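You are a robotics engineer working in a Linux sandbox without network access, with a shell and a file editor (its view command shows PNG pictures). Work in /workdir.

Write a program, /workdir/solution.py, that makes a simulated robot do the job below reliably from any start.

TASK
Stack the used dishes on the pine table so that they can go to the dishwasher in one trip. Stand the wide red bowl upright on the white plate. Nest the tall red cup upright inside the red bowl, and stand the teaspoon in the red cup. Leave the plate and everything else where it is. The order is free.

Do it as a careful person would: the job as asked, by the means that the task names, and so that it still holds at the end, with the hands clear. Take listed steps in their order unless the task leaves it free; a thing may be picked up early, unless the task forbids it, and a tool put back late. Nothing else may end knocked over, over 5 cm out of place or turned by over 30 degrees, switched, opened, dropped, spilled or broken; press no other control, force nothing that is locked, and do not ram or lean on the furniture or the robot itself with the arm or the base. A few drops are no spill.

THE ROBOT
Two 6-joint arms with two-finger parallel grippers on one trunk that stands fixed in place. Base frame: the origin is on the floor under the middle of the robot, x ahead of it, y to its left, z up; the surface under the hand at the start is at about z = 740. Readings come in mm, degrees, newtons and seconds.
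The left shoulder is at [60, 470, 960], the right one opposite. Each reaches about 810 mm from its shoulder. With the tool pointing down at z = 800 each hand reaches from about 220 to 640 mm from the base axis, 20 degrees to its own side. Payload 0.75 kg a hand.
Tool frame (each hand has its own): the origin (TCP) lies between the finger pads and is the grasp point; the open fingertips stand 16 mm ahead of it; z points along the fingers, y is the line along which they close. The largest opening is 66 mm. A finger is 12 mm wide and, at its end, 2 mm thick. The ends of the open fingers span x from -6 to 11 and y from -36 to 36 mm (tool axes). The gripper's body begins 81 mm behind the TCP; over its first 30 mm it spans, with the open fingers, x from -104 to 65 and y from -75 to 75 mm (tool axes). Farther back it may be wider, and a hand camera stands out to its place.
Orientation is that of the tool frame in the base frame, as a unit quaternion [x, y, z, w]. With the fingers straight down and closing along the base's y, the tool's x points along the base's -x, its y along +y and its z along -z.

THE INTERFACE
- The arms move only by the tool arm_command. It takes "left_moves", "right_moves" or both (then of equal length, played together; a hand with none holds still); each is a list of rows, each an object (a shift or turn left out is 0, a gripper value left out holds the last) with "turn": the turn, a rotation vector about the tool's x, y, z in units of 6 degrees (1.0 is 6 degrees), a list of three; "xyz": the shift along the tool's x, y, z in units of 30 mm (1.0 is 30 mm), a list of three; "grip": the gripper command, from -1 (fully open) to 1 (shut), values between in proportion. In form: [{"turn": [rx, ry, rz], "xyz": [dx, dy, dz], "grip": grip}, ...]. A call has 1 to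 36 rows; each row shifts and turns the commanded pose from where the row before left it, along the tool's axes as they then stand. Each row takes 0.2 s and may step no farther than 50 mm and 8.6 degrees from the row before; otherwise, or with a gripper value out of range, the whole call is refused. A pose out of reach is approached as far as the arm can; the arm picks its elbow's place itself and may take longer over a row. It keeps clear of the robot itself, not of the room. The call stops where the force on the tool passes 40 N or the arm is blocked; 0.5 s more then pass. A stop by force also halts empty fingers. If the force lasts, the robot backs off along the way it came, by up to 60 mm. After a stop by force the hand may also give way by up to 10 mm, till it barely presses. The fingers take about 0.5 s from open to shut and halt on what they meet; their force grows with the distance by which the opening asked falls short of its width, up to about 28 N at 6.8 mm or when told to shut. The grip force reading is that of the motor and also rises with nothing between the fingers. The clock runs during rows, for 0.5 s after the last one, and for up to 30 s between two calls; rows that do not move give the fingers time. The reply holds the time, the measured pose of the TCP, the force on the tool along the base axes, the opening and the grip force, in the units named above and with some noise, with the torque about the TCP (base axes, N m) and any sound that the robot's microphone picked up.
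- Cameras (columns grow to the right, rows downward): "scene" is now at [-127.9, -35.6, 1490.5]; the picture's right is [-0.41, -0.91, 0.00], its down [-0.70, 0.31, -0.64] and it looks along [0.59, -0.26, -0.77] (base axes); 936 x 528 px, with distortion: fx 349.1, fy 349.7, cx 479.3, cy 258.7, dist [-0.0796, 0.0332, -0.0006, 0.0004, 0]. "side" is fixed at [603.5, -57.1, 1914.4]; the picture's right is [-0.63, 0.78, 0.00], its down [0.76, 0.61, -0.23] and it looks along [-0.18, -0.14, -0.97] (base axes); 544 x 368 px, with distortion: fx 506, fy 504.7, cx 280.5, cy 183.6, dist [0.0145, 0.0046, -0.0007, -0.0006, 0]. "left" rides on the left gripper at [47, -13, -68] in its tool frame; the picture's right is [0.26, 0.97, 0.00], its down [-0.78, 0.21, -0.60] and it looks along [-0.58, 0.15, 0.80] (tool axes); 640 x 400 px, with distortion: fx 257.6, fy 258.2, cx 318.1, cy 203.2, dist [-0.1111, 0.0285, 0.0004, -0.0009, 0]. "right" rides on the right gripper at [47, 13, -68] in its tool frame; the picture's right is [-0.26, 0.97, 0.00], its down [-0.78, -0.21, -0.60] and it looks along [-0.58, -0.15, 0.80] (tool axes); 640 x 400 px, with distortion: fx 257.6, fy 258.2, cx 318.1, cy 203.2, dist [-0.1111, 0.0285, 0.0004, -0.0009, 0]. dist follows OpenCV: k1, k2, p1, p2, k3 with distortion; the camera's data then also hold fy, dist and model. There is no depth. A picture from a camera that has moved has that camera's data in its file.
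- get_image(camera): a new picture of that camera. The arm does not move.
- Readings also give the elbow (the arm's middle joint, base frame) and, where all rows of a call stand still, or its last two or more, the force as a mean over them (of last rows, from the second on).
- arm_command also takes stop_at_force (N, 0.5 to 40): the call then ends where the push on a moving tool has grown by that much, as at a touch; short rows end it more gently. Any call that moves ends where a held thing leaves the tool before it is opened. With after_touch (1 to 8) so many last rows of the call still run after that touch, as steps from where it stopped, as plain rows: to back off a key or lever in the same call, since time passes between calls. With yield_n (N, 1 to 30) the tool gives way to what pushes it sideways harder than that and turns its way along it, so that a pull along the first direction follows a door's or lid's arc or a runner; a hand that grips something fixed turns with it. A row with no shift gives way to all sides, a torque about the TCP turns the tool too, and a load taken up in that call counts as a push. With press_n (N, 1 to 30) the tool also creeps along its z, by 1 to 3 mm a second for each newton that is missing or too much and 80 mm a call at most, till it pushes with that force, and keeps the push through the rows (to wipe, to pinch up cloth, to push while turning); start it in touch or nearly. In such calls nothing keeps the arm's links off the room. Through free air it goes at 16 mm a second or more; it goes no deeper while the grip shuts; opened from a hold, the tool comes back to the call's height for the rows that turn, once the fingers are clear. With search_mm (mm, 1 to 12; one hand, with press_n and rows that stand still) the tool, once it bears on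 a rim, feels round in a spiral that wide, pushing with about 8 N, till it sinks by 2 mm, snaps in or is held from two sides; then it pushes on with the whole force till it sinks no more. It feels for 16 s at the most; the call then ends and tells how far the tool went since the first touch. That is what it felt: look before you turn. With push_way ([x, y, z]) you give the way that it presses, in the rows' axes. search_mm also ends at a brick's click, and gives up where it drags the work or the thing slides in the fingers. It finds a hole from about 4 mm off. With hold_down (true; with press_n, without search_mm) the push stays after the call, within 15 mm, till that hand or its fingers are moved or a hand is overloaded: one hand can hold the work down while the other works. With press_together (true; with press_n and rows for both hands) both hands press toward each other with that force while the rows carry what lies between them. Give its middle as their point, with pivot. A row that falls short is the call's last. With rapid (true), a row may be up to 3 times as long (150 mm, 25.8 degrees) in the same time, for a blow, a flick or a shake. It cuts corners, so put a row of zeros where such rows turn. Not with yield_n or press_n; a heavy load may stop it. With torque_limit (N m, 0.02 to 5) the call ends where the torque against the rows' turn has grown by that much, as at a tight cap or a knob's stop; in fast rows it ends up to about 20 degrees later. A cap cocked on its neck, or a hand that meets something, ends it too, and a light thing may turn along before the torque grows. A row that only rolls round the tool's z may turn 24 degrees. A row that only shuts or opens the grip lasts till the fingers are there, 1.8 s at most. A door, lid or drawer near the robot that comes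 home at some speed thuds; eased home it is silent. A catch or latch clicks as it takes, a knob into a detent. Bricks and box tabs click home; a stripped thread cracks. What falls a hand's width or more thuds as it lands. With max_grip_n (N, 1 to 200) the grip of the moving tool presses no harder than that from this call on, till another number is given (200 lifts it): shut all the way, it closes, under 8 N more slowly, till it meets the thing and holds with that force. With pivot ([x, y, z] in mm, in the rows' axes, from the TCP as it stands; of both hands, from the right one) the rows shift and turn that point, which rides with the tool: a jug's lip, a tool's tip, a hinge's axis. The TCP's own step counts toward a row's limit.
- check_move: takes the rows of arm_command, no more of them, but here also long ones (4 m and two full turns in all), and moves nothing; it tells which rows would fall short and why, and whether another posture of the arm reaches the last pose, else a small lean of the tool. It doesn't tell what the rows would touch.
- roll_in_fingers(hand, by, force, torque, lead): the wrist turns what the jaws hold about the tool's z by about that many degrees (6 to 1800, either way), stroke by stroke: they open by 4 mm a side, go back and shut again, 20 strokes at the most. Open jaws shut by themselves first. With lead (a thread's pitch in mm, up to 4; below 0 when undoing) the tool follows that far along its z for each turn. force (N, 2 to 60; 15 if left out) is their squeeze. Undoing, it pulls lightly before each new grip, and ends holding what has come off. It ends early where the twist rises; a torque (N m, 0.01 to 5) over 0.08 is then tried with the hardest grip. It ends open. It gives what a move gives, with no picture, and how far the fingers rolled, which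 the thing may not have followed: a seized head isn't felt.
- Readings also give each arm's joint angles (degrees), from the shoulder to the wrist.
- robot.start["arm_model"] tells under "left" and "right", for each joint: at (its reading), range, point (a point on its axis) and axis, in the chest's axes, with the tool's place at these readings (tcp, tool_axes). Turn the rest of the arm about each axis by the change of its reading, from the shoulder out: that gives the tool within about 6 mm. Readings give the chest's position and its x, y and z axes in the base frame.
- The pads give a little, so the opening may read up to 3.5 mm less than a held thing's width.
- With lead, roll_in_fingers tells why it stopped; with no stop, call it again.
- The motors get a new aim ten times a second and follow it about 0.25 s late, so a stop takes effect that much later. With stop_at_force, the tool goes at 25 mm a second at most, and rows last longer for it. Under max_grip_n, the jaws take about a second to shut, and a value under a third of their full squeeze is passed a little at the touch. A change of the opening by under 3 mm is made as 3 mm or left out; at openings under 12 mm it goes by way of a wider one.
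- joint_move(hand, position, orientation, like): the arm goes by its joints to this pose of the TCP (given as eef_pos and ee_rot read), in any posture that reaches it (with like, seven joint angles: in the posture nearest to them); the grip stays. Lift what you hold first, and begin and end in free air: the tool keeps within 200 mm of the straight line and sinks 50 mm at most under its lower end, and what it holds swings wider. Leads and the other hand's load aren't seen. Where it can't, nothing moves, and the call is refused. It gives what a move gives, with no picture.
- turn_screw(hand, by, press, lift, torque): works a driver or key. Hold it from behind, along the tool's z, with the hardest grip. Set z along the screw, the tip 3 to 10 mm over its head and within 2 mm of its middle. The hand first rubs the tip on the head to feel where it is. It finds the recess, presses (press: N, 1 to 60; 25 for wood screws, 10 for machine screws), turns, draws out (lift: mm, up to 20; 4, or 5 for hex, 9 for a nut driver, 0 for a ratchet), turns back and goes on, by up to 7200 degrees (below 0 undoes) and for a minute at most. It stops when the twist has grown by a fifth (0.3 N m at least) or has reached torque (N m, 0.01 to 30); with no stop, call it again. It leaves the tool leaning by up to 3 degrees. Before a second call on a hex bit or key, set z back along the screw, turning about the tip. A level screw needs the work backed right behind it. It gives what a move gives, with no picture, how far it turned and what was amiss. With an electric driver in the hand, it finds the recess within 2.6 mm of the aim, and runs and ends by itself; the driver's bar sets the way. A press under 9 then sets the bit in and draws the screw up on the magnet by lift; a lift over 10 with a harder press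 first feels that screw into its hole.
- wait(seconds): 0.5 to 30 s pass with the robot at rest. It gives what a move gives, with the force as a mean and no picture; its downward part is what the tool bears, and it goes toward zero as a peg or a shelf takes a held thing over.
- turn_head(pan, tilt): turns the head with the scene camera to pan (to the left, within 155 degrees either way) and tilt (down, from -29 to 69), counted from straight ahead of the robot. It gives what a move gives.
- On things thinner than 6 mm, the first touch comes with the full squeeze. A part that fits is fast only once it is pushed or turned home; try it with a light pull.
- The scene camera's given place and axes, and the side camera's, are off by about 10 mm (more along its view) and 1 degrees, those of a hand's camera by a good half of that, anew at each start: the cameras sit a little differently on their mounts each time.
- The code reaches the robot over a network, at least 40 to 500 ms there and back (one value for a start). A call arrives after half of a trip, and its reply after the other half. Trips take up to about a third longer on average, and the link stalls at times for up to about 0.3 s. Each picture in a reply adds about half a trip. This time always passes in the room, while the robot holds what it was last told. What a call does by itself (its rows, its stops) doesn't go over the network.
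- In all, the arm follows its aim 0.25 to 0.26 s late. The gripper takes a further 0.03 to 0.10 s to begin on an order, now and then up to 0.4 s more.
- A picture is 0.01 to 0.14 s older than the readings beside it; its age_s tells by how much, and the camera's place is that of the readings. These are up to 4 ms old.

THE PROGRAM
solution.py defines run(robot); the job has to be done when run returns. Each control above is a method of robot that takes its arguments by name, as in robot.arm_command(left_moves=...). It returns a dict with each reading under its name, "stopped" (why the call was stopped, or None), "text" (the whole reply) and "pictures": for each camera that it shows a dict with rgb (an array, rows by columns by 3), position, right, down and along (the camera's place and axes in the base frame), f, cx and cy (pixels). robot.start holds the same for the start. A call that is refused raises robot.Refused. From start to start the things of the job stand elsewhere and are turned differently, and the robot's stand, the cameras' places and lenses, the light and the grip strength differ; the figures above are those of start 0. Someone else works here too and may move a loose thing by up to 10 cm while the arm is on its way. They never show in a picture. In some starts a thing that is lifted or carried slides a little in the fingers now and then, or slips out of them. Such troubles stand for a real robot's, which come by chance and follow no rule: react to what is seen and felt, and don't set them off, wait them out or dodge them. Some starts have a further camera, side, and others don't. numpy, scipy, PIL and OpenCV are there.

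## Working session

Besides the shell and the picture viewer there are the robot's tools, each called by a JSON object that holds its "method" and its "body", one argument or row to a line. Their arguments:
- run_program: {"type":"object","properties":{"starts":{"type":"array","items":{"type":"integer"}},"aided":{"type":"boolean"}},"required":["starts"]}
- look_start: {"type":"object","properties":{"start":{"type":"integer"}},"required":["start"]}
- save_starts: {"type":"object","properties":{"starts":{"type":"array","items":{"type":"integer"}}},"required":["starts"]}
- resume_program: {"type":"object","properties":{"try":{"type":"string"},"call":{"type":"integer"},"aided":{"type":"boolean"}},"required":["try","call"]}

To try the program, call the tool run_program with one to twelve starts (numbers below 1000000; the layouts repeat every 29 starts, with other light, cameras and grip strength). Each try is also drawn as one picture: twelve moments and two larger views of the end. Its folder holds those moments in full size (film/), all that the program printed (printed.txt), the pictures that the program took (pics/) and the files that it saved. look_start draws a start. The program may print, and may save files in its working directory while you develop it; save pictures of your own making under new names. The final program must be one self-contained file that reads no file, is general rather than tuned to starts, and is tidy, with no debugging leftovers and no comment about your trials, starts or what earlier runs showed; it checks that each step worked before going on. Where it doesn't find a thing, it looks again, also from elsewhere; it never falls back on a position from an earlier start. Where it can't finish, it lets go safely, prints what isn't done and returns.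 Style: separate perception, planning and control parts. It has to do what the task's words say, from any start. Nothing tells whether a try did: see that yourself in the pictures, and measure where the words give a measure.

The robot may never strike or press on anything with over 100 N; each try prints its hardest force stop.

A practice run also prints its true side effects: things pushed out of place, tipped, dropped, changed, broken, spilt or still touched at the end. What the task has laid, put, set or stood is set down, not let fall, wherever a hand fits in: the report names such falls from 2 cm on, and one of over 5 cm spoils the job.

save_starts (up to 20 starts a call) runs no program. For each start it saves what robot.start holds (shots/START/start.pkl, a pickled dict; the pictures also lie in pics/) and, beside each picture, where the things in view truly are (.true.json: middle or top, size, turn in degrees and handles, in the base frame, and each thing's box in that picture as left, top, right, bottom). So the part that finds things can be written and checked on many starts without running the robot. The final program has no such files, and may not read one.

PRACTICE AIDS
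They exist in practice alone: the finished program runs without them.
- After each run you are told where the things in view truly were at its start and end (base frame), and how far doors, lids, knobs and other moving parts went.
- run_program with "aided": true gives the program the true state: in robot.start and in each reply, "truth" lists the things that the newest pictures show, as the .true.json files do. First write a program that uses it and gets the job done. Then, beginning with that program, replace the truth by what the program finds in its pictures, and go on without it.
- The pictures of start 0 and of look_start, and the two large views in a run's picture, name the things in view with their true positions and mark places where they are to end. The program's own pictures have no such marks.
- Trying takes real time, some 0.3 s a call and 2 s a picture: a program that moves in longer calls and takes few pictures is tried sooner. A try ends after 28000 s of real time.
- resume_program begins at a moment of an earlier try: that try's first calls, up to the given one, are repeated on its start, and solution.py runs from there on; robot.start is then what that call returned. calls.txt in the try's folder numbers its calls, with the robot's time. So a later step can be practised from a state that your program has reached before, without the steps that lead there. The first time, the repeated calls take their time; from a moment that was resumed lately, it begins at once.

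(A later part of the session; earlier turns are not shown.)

```bash
cd /workdir && wc -l src/p*.py && cat build.sh && cat src/p3_planning.py
```

```text
   365 src/p1_geometry.py
   653 src/p2_perception.py
   492 src/p3_planning.py
   179 src/p4_control.py
   507 src/p5_job.py
  2196 total
#!/bin/bash
# ./build.sh        -> dev build (logging);   ./build.sh final -> clean program
cd /workdir
if [ "$1" = final ]; then cat src/p[1-9]_*.py > solution.py; else cat src/p[1-9]_*.py $1 src/dev.py > solution.py; fi
python3 -m py_compile solution.py && wc -l solution.py
# ======================================================================================
# Planning
# ======================================================================================

OPENING = {BOWL: 44.0, CUP: 36.0}
GRIP_DEPTH = {BOWL: 16.0, CUP: 22.0}  # how far the TCP goes below the rim
SPOON_OPENING, HANDOVER_OPENING, SPOON_RELEASE = 26.0, 40.0, 16.0
SPOON_SLANTS = (-12, -6, 0, 6)  # in the cup; below zero its tip comes under the hand
APPROACH = 72.0  # how far from a grasp the hand stops to look
HOVER = {shape: below.height - SEAT[shape] + 25 for shape, below in SUPPORT.items()}  # over its seat, a dish is clear


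def rim_grips(shape, most):
    """Tool poses, in a dish's frame, that pinch its rim at +x, and how far each leans along the rim.

    Each goes as deep as the inner finger has room for.
    """
    flip, lean = grid([-90, 90], span(most, 15)).T
    height = shape.height - np.arange(GRIP_DEPTH[shape], -5, -2.0)[:, None]
    wall = shift((shape.radius(height) - WALL / 2)[..., None] * X + height[..., None] * Z) \
        @ turn(Y, 180 + np.degrees(np.arctan(shape.slope(height))))
    grips = wall @ turn(Z, flip) @ turn(Y, lean) @ shift(-PAD_X * X)
    room = shape.distance(carry(grips, finger_points(OPENING[shape], 1.5))).min(-1)
    return grips[np.argmax(np.minimum(room, 5), 0), np.arange(len(lean))], np.abs(lean)


def tipping(grips, angle):
    """How a dish turns, in its own frame, when a hand that slants outward by the angle shuts on its rim."""
    return shift(grips[:, :3, 3]) @ turn(Y, angle) @ shift(-grips[:, :3, 3])


def rim_way(shape, grip):
    """The direction, in a dish's frame, in which the hand slides up the wall and off the rim."""
    return unit(unit(grip[..., :3, 3] * [1, 1, 0]) * shape.slope(shape.height - GRIP_DEPTH[shape]) + Z)


def neck_grips(hold, leans, rolls):
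    """Tool poses, in the spoon's frame, that straddle its neck with a fingertip on the table.

    The pads meet at hold from the handle's end; the tool leans along the handle and rolls round it.
    """
    flip, lean, roll = grid([0, 180], leans, rolls).T
    fingertips = shift([PAD_X, 0, FINGER[0, 0]])
    tool = shift(spoon_axis(hold)) @ turn(X, roll) @ turn(Y, 180 - lean) @ turn(Z, flip) @ inverse(fingertips)
    lowest = carry(tool, finger_points(SPOON_OPENING))[..., 2].min(1)
    tool = turn(X, roll) @ shift((lowest / -np.cos(np.radians(roll)))[:, None] * Z) @ turn(X, -roll) @ tool
    return shift((hold - carry(tool, PINCH[None])[:, 0, :1]) * X) @ tool


def handle_grips(hold, leans):
    """Tool poses, in the spoon's frame, that take the handle by its faces from behind its end."""
    flip, lean = grid([-90, 90], leans).T
    rise = angle_between(spoon_axis(hold + 12) - spoon_axis(hold - 12), X)
    return shift(spoon_axis(hold)) @ turn(Y, -rise) @ turn(Z, lean) @ turn(Y, 90) @ turn(Z, flip) @ shift(-PINCH)


# Only the arched neck can be taken well from the table, and only a grip on the handle reaches into the cup.
NECK, HANDLE = 64.0, 21.0
OFFERING_GRIPS = neck_grips(NECK, np.arange(-45, 16, 7.5), span(24, 8))  # these leave the handle free
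FETCHING_GRIPS = np.concatenate([neck_grips(NECK + off, span(45, 7.5), span(32, 8)) for off in (0, -16, -32, 16)])
HANDLE_GRIPS = handle_grips(HANDLE, span(40, 20))


def hands_gap(giving, taking):
    """The least distance between two hands at these tool poses."""
    def balls(tool):
        hand = np.r_[HAND_BALLS, as_balls(finger_points(HANDOVER_OPENING, 12))]
        return carry(tool, hand[:, :3]), hand[:, 3]

    (a, a_radii), (b, b_radii) = balls(giving), balls(taking)
    return (np.linalg.norm(a[:, None] - b[..., None, :, :], axis=-1) - a_radii[:, None] - b_radii).min((-1, -2))


def spoon_in_cup(grip, slant):
    """The pose, in the cup's frame, at which a hanging spoon is best let go, and how far it then falls."""
    along = unit(SPOON_TIP - carry(grip, PINCH[None])[0])
    across = unit(np.cross(along, grip[:3, 2] + 0.01 * grip[:3, 0]))
    at_tip = shift(SPOON_TIP)
    at_tip[:3, :3] = np.c_[along, across, np.cross(along, across)]
    offset, fall = grid(span(16, 2), np.arange(8, 41, 2)).T
    poses = shift(np.c_[offset, 0 * fall, CUP.floor_height + fall]) @ turn(Y, 90 + slant) @ inverse(at_tip)
    spoon = carry(poses, spoon_points())
    wall = CUP.radius(spoon[..., 2]) - WALL - np.hypot(spoon[..., 0], spoon[..., 1])
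    hand = CUP.distance(carry(poses @ grip, finger_points(SPOON_RELEASE, 1.5)))
    room = np.minimum(wall.min(-1) - 2, hand.min(-1))
    best = np.argmax(np.where(np.abs(offset) < 9 + abs(slant), np.minimum(room, 4) * 20 + 0.3 * room - fall, -np.inf))
    return poses[best], fall[best] if room[best] > 2.5 else np.inf


def spoon_lift(pose, bowl):
    """The motion that raises a lying spoon, and draws it out if it lies under the bowl's rim."""
    out = (carry(pose, spoon_points()) - bowl.foot) * [1, 1, 0]
    nearest = min(out, key=np.linalg.norm)
    return shift(45 * Z + max(BOWL.rim + 35 - np.linalg.norm(nearest), 0) * unit(nearest))


def over_cup(cup, goals):
    """The poses from which the spoon is lowered to the goals, with its tip over the cup's middle."""
    return shift(cup.foot + (CUP.height + 30) * Z - carry(goals, SPOON_TIP[None])[..., 0, :]) @ goals


@dataclass
class Transfer:
    """How one hand takes a thing and sets it down. Tool poses are in the thing's frame."""

    side: str
    grip: np.ndarray
    standoff: np.ndarray
    goal: np.ndarray  # the thing's pose at the end
    merit: float
    sweep: np.ndarray = None  # joint angles that the arm passes on the way, if the other hand is to watch
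    slack: float = 0.0  # what it has to spare, in degrees of a joint or mm of room, where that is least
    tipping: np.ndarray = None  # how a dish turns as the fingers shut


class Planner:
    """Finds grasps, viewpoints and routes that the arms can reach and that touch nothing."""

    EASY_LOW, EASY_HIGH = np.array([-170, -98, 36, -168, 10, -168]), np.array([170, 64, 150, 168, 120, 168])

    def __init__(self, rig):
        self.rig = rig
        self.variety = 0.0  # how far choices stray from the best, so that what has failed is not repeated
        self.random = np.random.default_rng(0)

    def vary(self, scores):
        return scores + self.variety * self.random.standard_normal(np.shape(scores))

    def ease(self, joints):
        """By how many degrees joint angles keep within the range where the arm moves well."""
        return np.nan_to_num(np.minimum(joints - self.EASY_LOW, self.EASY_HIGH - joints).min(-1), nan=-99)

    def hull(self, side, joints):
        """Balls that cover an arm with its hand."""
        balls = np.r_[HAND_BALLS, [[0, y, z, 24] for y in (-36, 0, 36) for z in (-5, -45)]]
        hand = as_balls(carry(self.rig.hand_pose(side, joints), balls[:, :3]), balls[:, 3])
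        return np.concatenate([hand, self.rig.kinematics[side].links(joints)], -2)

    def apart(self, side, joints, other_joints):
        """Least distance from an arm to the other one in any of its postures."""
        other = self.hull(other_side(side), np.atleast_2d(other_joints)).reshape(-1, 4)
        balls = np.nan_to_num(self.hull(side, joints))
        distance, nearest = cKDTree(other[:, :3]).query(balls[..., :3])
        return (distance - balls[..., 3] - other[nearest, 3]).min(-1)

    def room(self, side, joints, scene, opening=None, load=None):
        """Clearance of an arm from the trunk, the table and the scene, with its fingers and load if given."""
        tool = self.rig.hand_pose(side, joints)
        hand = HAND_BALLS if opening is None else np.r_[HAND_BALLS, as_balls(finger_points(opening))]
        hand = as_balls(carry(tool, hand[:, :3]), hand[:, 3])
        held = [as_balls(load.points(tool))] if load else []
        balls = np.concatenate([hand, *held, self.rig.kinematics[side].links(joints)[..., 3:, :]], -2)
        return np.nan_to_num(np.min([(hand[..., 0] - hand[..., 3]).min(-1) - TRUNK_FRONT,
                                     (balls[..., 2] - balls[..., 3]).min(-1) - TABLE_Z, scene.clearance(balls)], 0))

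    def merit(self, side, poses, scene, opening, held=None):
        """How good it is to work at each pose of the tool; below zero it is not possible.

        The fingers may touch the dish that is given as held, or without one the table, but nothing else.
        """
        joints = self.rig.joints_for(side, poses)
        merit = np.minimum(self.ease(joints), 25)
        fit = merit > 0
        points = carry(poses[fit], finger_points(opening))
        fingers = scene.without(held).clearance(as_balls(points))
        if held is not None:
            fingers = np.minimum(fingers, points[..., 2].min(-1) - TABLE_Z)
        merit[fit] = np.minimum(merit[fit], np.minimum(self.room(side, joints[fit], scene) - 8, 2 * (fingers - 3)))
        return merit

    def route(self, side, poses, scene, opening, load=None, other_joints=None, margin=35):
        """Joint angles along the poses, raised where something is in the way; None if there is no way."""
        lifts = np.arange(0, 301, 20.0)
        joints = self.rig.joints_for(side, shift(lifts[:, None, None] * Z) @ poses)
        room = self.room(side, joints, scene, opening, load)
        if other_joints is not None:
            room = np.minimum(room, self.apart(side, joints, other_joints))
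        ease = self.ease(joints)
        free = (ease > min(ease[0, 0], 0) - 5) & (room >= margin)
        if not free.any(0).all():
            return None
        covered = np.r_[0, np.cumsum(np.linalg.norm(np.diff(poses[:, :2, 3], axis=0), axis=1))]
        needed = lifts[np.argmax(free, 0)]
        levels = np.ceil((needed - 0.7 * np.abs(covered[:, None] - covered)).max(1) / 20).astype(int)
        levels, columns = np.minimum(levels, (free * np.arange(len(lifts))[:, None]).max(0)), np.arange(len(poses))
        if not free[levels, columns].all():
            return None
        path = np.r_[joints[:levels[0], 0], joints[levels, columns], joints[:levels[-1], -1][::-1]]
        return path if np.abs(np.diff(path, axis=0)).max() < 25 else None

    def travel(self, side, start, end, scene, opening, other_joints=None, load=None):
        """A way from one posture to another, for an empty hand or for one that holds the spoon."""
        for margin, vias in product((45, 25, 3), ([], [self.home(side)])):
            corners = np.array([start, *vias, end])
            joints = resample(corners, np.linspace(0, 1, len(corners)), np.linspace(0, 1, 41))
            path = self.route(side, self.rig.hand_pose(side, joints), scene, opening, load, other_joints, margin)
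            if path is not None:
                return path
        return None

    def carry_route(self, load, start, end, scene, other_joints=None):
        """A low way from one pose of a held dish to another."""
        poses = blend(start, end, np.linspace(0, 1, 31)) @ load.grip
        for margin in (22, 10):
            path = self.route(load.side, poses, scene.without(load.shape), 0, load, other_joints, margin)
            if path is not None:
                return path
        return None

    # ---- Looking ---------------------------------------------------------------------

    def looking_at(self, side, target, heading, tilt, roll, distance):
        """Joint angles that put the target in the camera's clear view, just over the fingertips."""
        sign = 1 if side == "right" else -1
        sight = [47, 13 * sign, -68] + np.asarray(distance)[..., None] * unit(np.array([-0.3, -0.12 * sign, 0.95]))
        return self.rig.joints_for(side, shift(target) @ turn(Z, heading) @ turn(Y, 180 - np.asarray(tilt))
                                   @ turn(Z, roll) @ shift(-sight))

    def home(self, side):
        """A posture beside the work, from which the hand's camera sees the table."""
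        sign = 1 if side == "right" else -1
        return self.rig.kinematics[side].solve(shift([320, -430 * sign, 1090]) @ turn(Z, 80 * sign) @ turn(Y, 160))

    def viewpoints(self, side, target, distances, scene, other_joints, tilts=(0, 15, 30, 45, 60), rolls=span(60, 30)):
        """Free postures from which a hand's camera sees the target, and where it then is."""
        joints = self.looking_at(side, target, *grid(np.arange(0, 360, 20), tilts, rolls, distances).T)
        joints = joints[self.ease(joints) > 10]
        joints = joints[self.room(side, joints, scene, FULL_OPENING) > 55]
        joints = joints[self.apart(side, joints, other_joints) > 60]
        return joints, carry(self.rig.hand_pose(side, joints), np.array([[47, 0, -68]]))[:, 0]

    def unblocked(self, side, joints, eyes, target):
        """How far an arm keeps from the lines of sight to the target; joints or eyes may be many."""
        hull = self.hull(side, joints)[..., None, :]
        sight = eyes[..., None, None, :] + np.linspace(0, 0.9, 20)[:, None] * (target - eyes)[..., None, None, :]
        return (np.linalg.norm(sight - hull[..., :3], axis=-1) - hull[..., 3]).min((-1, -2))

    def lookout(self, side, joints, target, sweep, scene, head, spots):
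        """A posture that shows the target from the side, clear of the other arm's sweep and of the head's view."""
        options, eyes = self.viewpoints(side, target, (320, 400, 480, 560), scene, sweep, tilts=(30, 45, 60))
        if not len(options):
            return self.home(side)
        score = (np.minimum(self.unblocked(other_side(side), sweep[-1], eyes, target), 50)
                 + 0.4 * sum(np.minimum(self.unblocked(side, options, head, spot), 60) for spot in spots)
                 - np.abs(60 - angle_between(eyes - target, Z)) - 0.08 * np.linalg.norm(eyes - target, axis=1)
                 - 0.05 * np.abs(options - joints).sum(1))
        return options[np.argmax(self.vary(score))]

    def new_viewpoint(self, side, target, used, scene, other_joints):
        """A posture that shows the target and is as unlike the used ones as can be."""
        options, _ = self.viewpoints(side, target, (380, 460), scene, other_joints)
        options = options[(np.abs(options[:, 3]) < 70) & (np.abs(options[:, 5]) < 110)
                          & (self.rig.hand_pose(side, options)[:, 2, 3] > TABLE_Z + 240)]
        if not len(options):
            return self.home(side)
        novelty = np.linalg.norm((options[:, None] - np.array(used)) * [1, 1, 1, 0.7, 1, 0.3], axis=-1).min(1)
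        return options[np.argmax(self.vary(novelty))]

    def views_into(self, cup, scene):
        """For each hand that has one, the posture that best shows the inside of the cup; best first."""
< truncated lines 273-283 >
...hes ----------------------------------------------------------------------

    def dish_transfer(self, dish, foot, scene):
        """The best way for one hand to take a dish by its rim and stand it with its foot there, if any.

        A dish that is too far for a grip in line with its wall is taken with the hand at a slant.
        """
        plans = (self._dish_transfer(dish, foot, scene, slant) for slant in (0, 15, 30))
        return next((plan for plan in plans if plan is not None), None)

    def _dish_transfer(self, dish, foot, scene, slant):
        shape = dish.shape
        grips, leans = rim_grips(shape, 15 if slant else 45 if dish.tilt < 40 else 60)
        depths, tippings = shape.height - grips[:, 2, 3], tipping(grips, slant)
        standoffs = shift(APPROACH * rim_way(shape, grips)) @ grips
        spins = turn(Z, np.arange(0, 360, 15.0))
        starts, ends = dish.pose @ spins, shift(foot) @ spins
        traces = np.einsum("aij,bij->ab", starts[:, :3, :3], ends[:, :3, :3])
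        swing = np.degrees(np.arccos(np.clip((traces - 1) / 2, -1, 1)))
        uphill = np.clip(starts[:, 2, 0] / 0.3, -1, 1)  # in a leaning dish, what it holds lies on the low side

        def merits(side, poses, scene, *tools):
            return np.min([self.merit(side, poses[:, None] @ tool, scene, OPENING[shape], shape) for tool in tools], 0)

        options = []
        for side in SIDES:
            taking = merits(side, starts, scene, tippings @ grips, tippings @ standoffs)
            setting = merits(side, ends, scene.without(shape), grips, standoffs, shift(HOVER[shape] * Z) @ grips)
            slack = np.minimum(taking[:, None], setting)
            taste = self.vary(12 * uphill)[:, None, None] - 0.04 * swing[..., None] - 0.2 * leans + 0.8 * depths
            score = np.where(slack > 0, 0.3 * slack + np.minimum(slack, 10) + taste, -np.inf)
            options += [(score.flat[k], slack.flat[k], side, *np.unravel_index(k, score.shape))
                        for k in np.argsort(-score, axis=None)[:12] if slack.flat[k] > 0]
        for score, slack, side, a, b, g in sorted(options, reverse=True):
            sweep = self.carry_route(Load(side, shape, grips[g]), starts[a] @ tippings[g], ends[b], scene)
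            if sweep is not None:
                spun, back = spins[a], inverse(spins[a])
                return Transfer(side, spun @ grips[g], spun @ standoffs[g], ends[b] @ back, score - slant,
                                sweep, slack, spun @ tippings[g] @ back)
        return None

    def dish_relay(self, dish, scene):
        """The best way to stand a dish on the table, judged also by the way on from there to its seat."""
        shape, plans = dish.shape, []
        for spot in self.free_spots(shape, scene.without(shape), 60)[::3]:
            plan = self.dish_transfer(dish, spot, scene)
            if plan is not None:
                later = replace(scene, dishes={**scene.dishes, shape: Dish(shape, shift(spot))})
                onward = self.dish_transfer(later.dishes[shape], scene.seat(shape), later)
                plans.append(replace(plan, slack=min(plan.slack, onward.slack if onward else 0)))
        return max(plans, key=lambda plan: plan.merit + 2 * min(plan.slack, 20), default=None)

    def dish_landing(self, load, goals, scene, aim, lift):
        """The best upright pose at one of the goals for a held dish, with the tool near its aim.

        The dish is to come down from the height of lift.
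        """
        side, shape, grip, scene = load.side, load.shape, load.grip, scene.without(load.shape)
        ends = (shift(np.atleast_2d(goals))[:, None] @ turn(Z, np.arange(0, 360, 5.0))).reshape(-1, 4, 4)
        merit = self.merit(side, ends @ grip, scene, OPENING[shape], shape)
        above = self.ease(self.rig.joints_for(side, shift(lift * Z) @ ends @ grip))
        change = inverse(aim) @ ends @ grip
        effort = 0.03 * np.linalg.norm(change[:, :3, 3], axis=1) + 0.1 * np.linalg.norm(rotvec_of(change), axis=1)
        if merit.max() <= 0:
            raise Trouble(f"the {side} hand cannot set the {shape.name} down there")
        return ends[np.argmax(np.where(merit > 0, np.minimum(merit, 8) + np.clip(above, -25, 0) - effort, -np.inf))]

    def free_spots(self, shape, scene, count):
        """Places on the table where a dish can stand, first those that both hands reach best."""
        spots = scene.spots[scene.clearance(as_balls(carry(shift(scene.spots), shape.skin()))) > 40]
        spots = spots[~scene.spoon_near(spots, shape.rim + 40)]
        return spots[np.argsort(np.linalg.norm(spots[:, :2] - [420, 0], axis=1))[:count]]

    # ---- The spoon -------------------------------------------------------------------

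    def bare_spots(self, scene):
        """Places on the table with room for the spoon in any direction, first those that both hands reach best."""
        spots = scene.spots[scene.clearance(as_balls(scene.spots[:, None] + 20 * Z)) > 90]
        return spots[np.argsort(np.linalg.norm(spots[:, :2] - [430, 0], axis=1))]

    def table_merit(self, side, poses, scene):
        """The merit of tool poses with the fingertips on the table or the plate, and of the way down to them."""
        return np.min([self.merit(side, shift(height * Z) @ poses, things, SPOON_OPENING)
                       for height, things in ((0, scene.without(PLATE)), (7, scene), (45, scene))], 0)

    def cup_merit(self, side, grip, scene, most_fall=17):
        """Poses at which the spoon may be let go in the cup, and their merits."""
        cup = scene.dishes[CUP]
        insides, falls = map(np.array, zip(*(spoon_in_cup(grip, slant) for slant in SPOON_SLANTS)))
        goals = cup.pose @ turn(Z, np.arange(0, 360, 15.0))[:, None] @ insides
        merit = np.min([self.merit(side, poses @ grip, scene, SPOON_RELEASE, CUP)
                        for poses in (goals, shift(60 * Z) @ goals, over_cup(cup, goals))], 0)
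        taste = np.minimum(merit, 20) - 0.7 * falls - 0.3 * np.abs(SPOON_SLANTS)
        return goals.reshape(-1, 4, 4), np.where((merit > 0) & (falls < most_fall), taste, -np.inf).ravel()

    def insertions(self, side, scene):
        """The handle grips with which a hand can stand the spoon in the cup, as (grip, best goal, merit)."""
        options = [(grip, *self.cup_merit(side, grip, scene)) for grip in HANDLE_GRIPS]
        return [(grip, goals[np.argmax(merits)], merits.max())
                for grip, goals, merits in options if np.isfinite(merits).any()]

    def swing(self, side, start, ends):
        """How far the joints turn in all from one pose of the tool to each of the others."""
        return np.nan_to_num(np.abs(self.rig.joints_for(side, ends) - self.rig.joints_for(side, start)).sum(-1))

    def spoon_route(self, load, start, end, scene):
        return self.travel(load.side, *self.rig.joints_for(load.side, np.array([start, end]) @ load.grip),
                           scene, SPOON_RELEASE, load=load)

    def exposure(self, start, spots, scene):
        """The cost of carrying the spoon to each spot: by the way's length and by its nearness to the stack."""
        origin = carry(start, SPOON_MIDDLE[None])[0, :2]
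        way = origin + np.linspace(0, 1, 9)[:, None, None] * (spots[:, :2] - origin)
        nearest = np.linalg.norm(way - scene.dishes[PLATE].foot[:2], axis=-1).min(0)
        return 0.05 * np.linalg.norm(spots[:, :2] - origin, axis=1) + 0.2 * np.maximum(PLATE.rim + 120 - nearest, 0)

    def comfort(self, side, tools, scene):
        """How well an arm reaches each of the tool poses in free air, and the pose behind it."""
        joints = self.rig.joints_for(side, tools[:, None] @ shift(np.outer([0, -APPROACH], Z)))
        comfort = np.minimum(self.ease(joints).min(1), 22)
        comfort[comfort > 0] = np.minimum(comfort[comfort > 0], self.room(side, joints[comfort > 0], scene).min(1) - 25)
        return comfort

    def offers(self, load, start, scene):
        """Poses, low over the bare table, in which a hand can hold the spoon out, and their merits."""
        spots = self.bare_spots(scene)[::2]
        height, heading, pitch, roll = grid([45, 90, 140], np.arange(0, 360, 30), [0, 25, 50], span(45, 45)).T
        middle = height + SPOON_MIDDLE[0] * np.sin(np.radians(pitch))
        turns = turn(Z, heading) @ turn(Y, pitch) @ turn(X, roll) @ shift(-SPOON_MIDDLE)
        poses = (shift(spots[:, None] + middle[:, None] * Z) @ turns).reshape(-1, 4, 4)
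        taste = (-0.06 * height - 0.05 * np.abs(roll) - self.exposure(start, spots, scene)[:, None]).ravel()
        comfort = self.comfort(load.side, poses @ load.grip, scene)
        merits = taste + comfort - 0.05 * self.swing(load.side, start @ load.grip, poses @ load.grip)
        return poses[comfort > 5], merits[comfort > 5]

    def handover(self, load, start, insertions, scene):
        """Where and how the other hand best takes over a spoon that is held by its neck."""
        giver, taker = load.side, other_side(load.side)
        poses, offered = self.offers(load, start, scene)
        options, plans = [], []
        for grip, goal, merit in insertions:
            gap = hands_gap(load.grip, grip)
            if gap > 18 and len(poses):
                comfort = self.comfort(taker, poses @ grip, scene)
                onward = merit - 0.02 * self.swing(taker, goal @ grip, poses @ grip)
                scores = self.vary(offered + comfort + 0.3 * gap + onward)
                scores[comfort < 5] = -np.inf
                options += [(scores[k], grip, goal, poses[k]) for k in np.argsort(-scores)[:4] if comfort[k] > 5]
        for score, grip, goal, pose in sorted(options, key=lambda option: -option[0])[:20]:
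            standoff = grip @ shift(-APPROACH * Z)
            ways = (self.spoon_route(load, start, pose, scene),
                    self.travel(taker, self.home(taker), self.rig.joints_for(taker, pose @ standoff), scene,
                                HANDOVER_OPENING, self.rig.joints_for(giver, pose @ load.grip)),
                    self.spoon_route(Load(taker, None, grip), pose, over_cup(scene.dishes[CUP], goal), scene))
            if all(way is not None for way in ways):
                sweep = np.r_[ways[2], [self.rig.joints_for(taker, goal @ grip)]]
                length = sum(np.abs(np.diff(way, axis=0)).sum() for way in ways[::2])
                plans.append((pose, Transfer(taker, grip, standoff, goal, score - 0.02 * length, sweep)))
            if len(plans) == 5:
                break
        return max(plans, key=lambda plan: plan[1].merit, default=(None, None))

    def picks(self, side, scene, grips):
        """The few best of the grips with which a hand can take the lying spoon, as (merit, grip)."""
        tools = scene.spoon @ grips
        merits = np.minimum(self.table_merit(side, tools, scene),
                            self.merit(side, spoon_lift(scene.spoon, scene.dishes[BOWL]) @ tools, scene, SPOON_OPENING))
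        taste = (-0.6 * np.abs(90 - angle_between(grips[:, :3, 1], Z)) - 0.1 * angle_between(grips[:, :3, 2], -Z)
                 - 0.4 * np.abs(carry(grips, PINCH[None])[:, 0, 0] - NECK))
        scores = np.where(merits > 0, np.minimum(merits, 15) + self.vary(taste), -np.inf)
        return [(scores[k], grips[k]) for k in np.argsort(-scores)[:4] if merits[k] > 0]

    def spoon_pickup(self, scene, insertions):
        """The best way for a hand to take the spoon from the table and offer it to the other one."""
        best, lifted = None, spoon_lift(scene.spoon, scene.dishes[BOWL]) @ scene.spoon
        for side in SIDES:
            for merit, grip in self.picks(side, scene, OFFERING_GRIPS) if insertions[other_side(side)] else []:
                pose, onward = self.handover(Load(side, None, grip), lifted, insertions[other_side(side)], scene)
                if onward is not None and (best is None or merit + onward.merit > best.merit):
                    best = Transfer(side, grip, shift(45 * Z) @ grip, pose, merit + onward.merit)
        return best

    def spoon_relocation(self, scene, insertions):
        """A way to lay the spoon elsewhere, so that a hand can then take it and offer it to the other one."""
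        goals = lying_spoon(np.concatenate([np.c_[scene.spots[:, :2], np.full(len(scene.spots), heading)]
                                            for heading in range(0, 360, 20)]))
        goals = goals[scene.clearance(as_balls(carry(goals, spoon_points()))) > 35]
        onward = np.zeros(len(goals))
        for side, grip in product(SIDES, neck_grips(NECK, [-15, 0], [0])):
            if insertions[other_side(side)]:
                onward = np.maximum(onward, np.minimum(self.table_merit(side, goals @ grip, scene), 18))
        goals, onward = goals[onward > 8], onward[onward > 8]
        options, lifted = [], spoon_lift(scene.spoon, scene.dishes[BOWL]) @ scene.spoon
        onward -= self.exposure(lifted, carry(goals, SPOON_MIDDLE[None])[:, 0], scene)
        for side in SIDES:
            for merit, grip in self.picks(side, scene, FETCHING_GRIPS):
                merits = self.table_merit(side, goals @ grip, scene)
                scores = merit + np.minimum(merits, 15) + onward - 0.05 * self.swing(side, lifted @ grip, goals @ grip)
                options += [(scores[k], side, grip, goals[k]) for k in np.argsort(-scores)[:5] if merits[k] > 0]
        for score, side, grip, goal in sorted(options, key=lambda option: -option[0])[:20]:
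            if self.spoon_route(Load(side, None, grip), lifted, shift(45 * Z) @ goal, scene) is not None:
                return Transfer(side, grip, shift(45 * Z) @ grip, goal, score)
        return None

    def _nearest(self, load, goals, merits, start):
        """The best of the goals for a spoon that is already in the hand, if any will do."""
        scores = merits - 0.4 * self.swing(load.side, start, goals @ load.grip)
        return goals[np.argmax(scores)] if np.isfinite(scores).any() else None

    def cup_landing(self, load, scene, start):
        return self._nearest(load, *self.cup_merit(load.side, load.grip, scene, most_fall=33), start)

    def table_landing(self, load, scene, start):
        """A pose in which a held spoon, or a fingertip, rests on the bare table, with the spoon as low as can be."""
        heading, pitch, roll = grid(np.arange(0, 360, 30), np.arange(0, 46, 15), [0, 90, 270]).T
        turns = turn(Z, heading) @ turn(Y, pitch) @ turn(X, roll) @ shift(-SPOON_MIDDLE)
        lowest = carry(turns, np.r_[spoon_points(), carry(load.grip, finger_points(SPOON_OPENING))])[..., 2].min(1)
        spots = self.bare_spots(scene)[::2]
        goals = (shift(spots[:, None] - lowest[:, None] * Z) @ turns).reshape(-1, 4, 4)
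        merits = self.table_merit(load.side, goals @ load.grip, scene)
        merits = np.where(merits > 0, merits + 20 * np.tile(lowest, len(spots)), -np.inf)
        return self._nearest(load, goals, merits, start)
```

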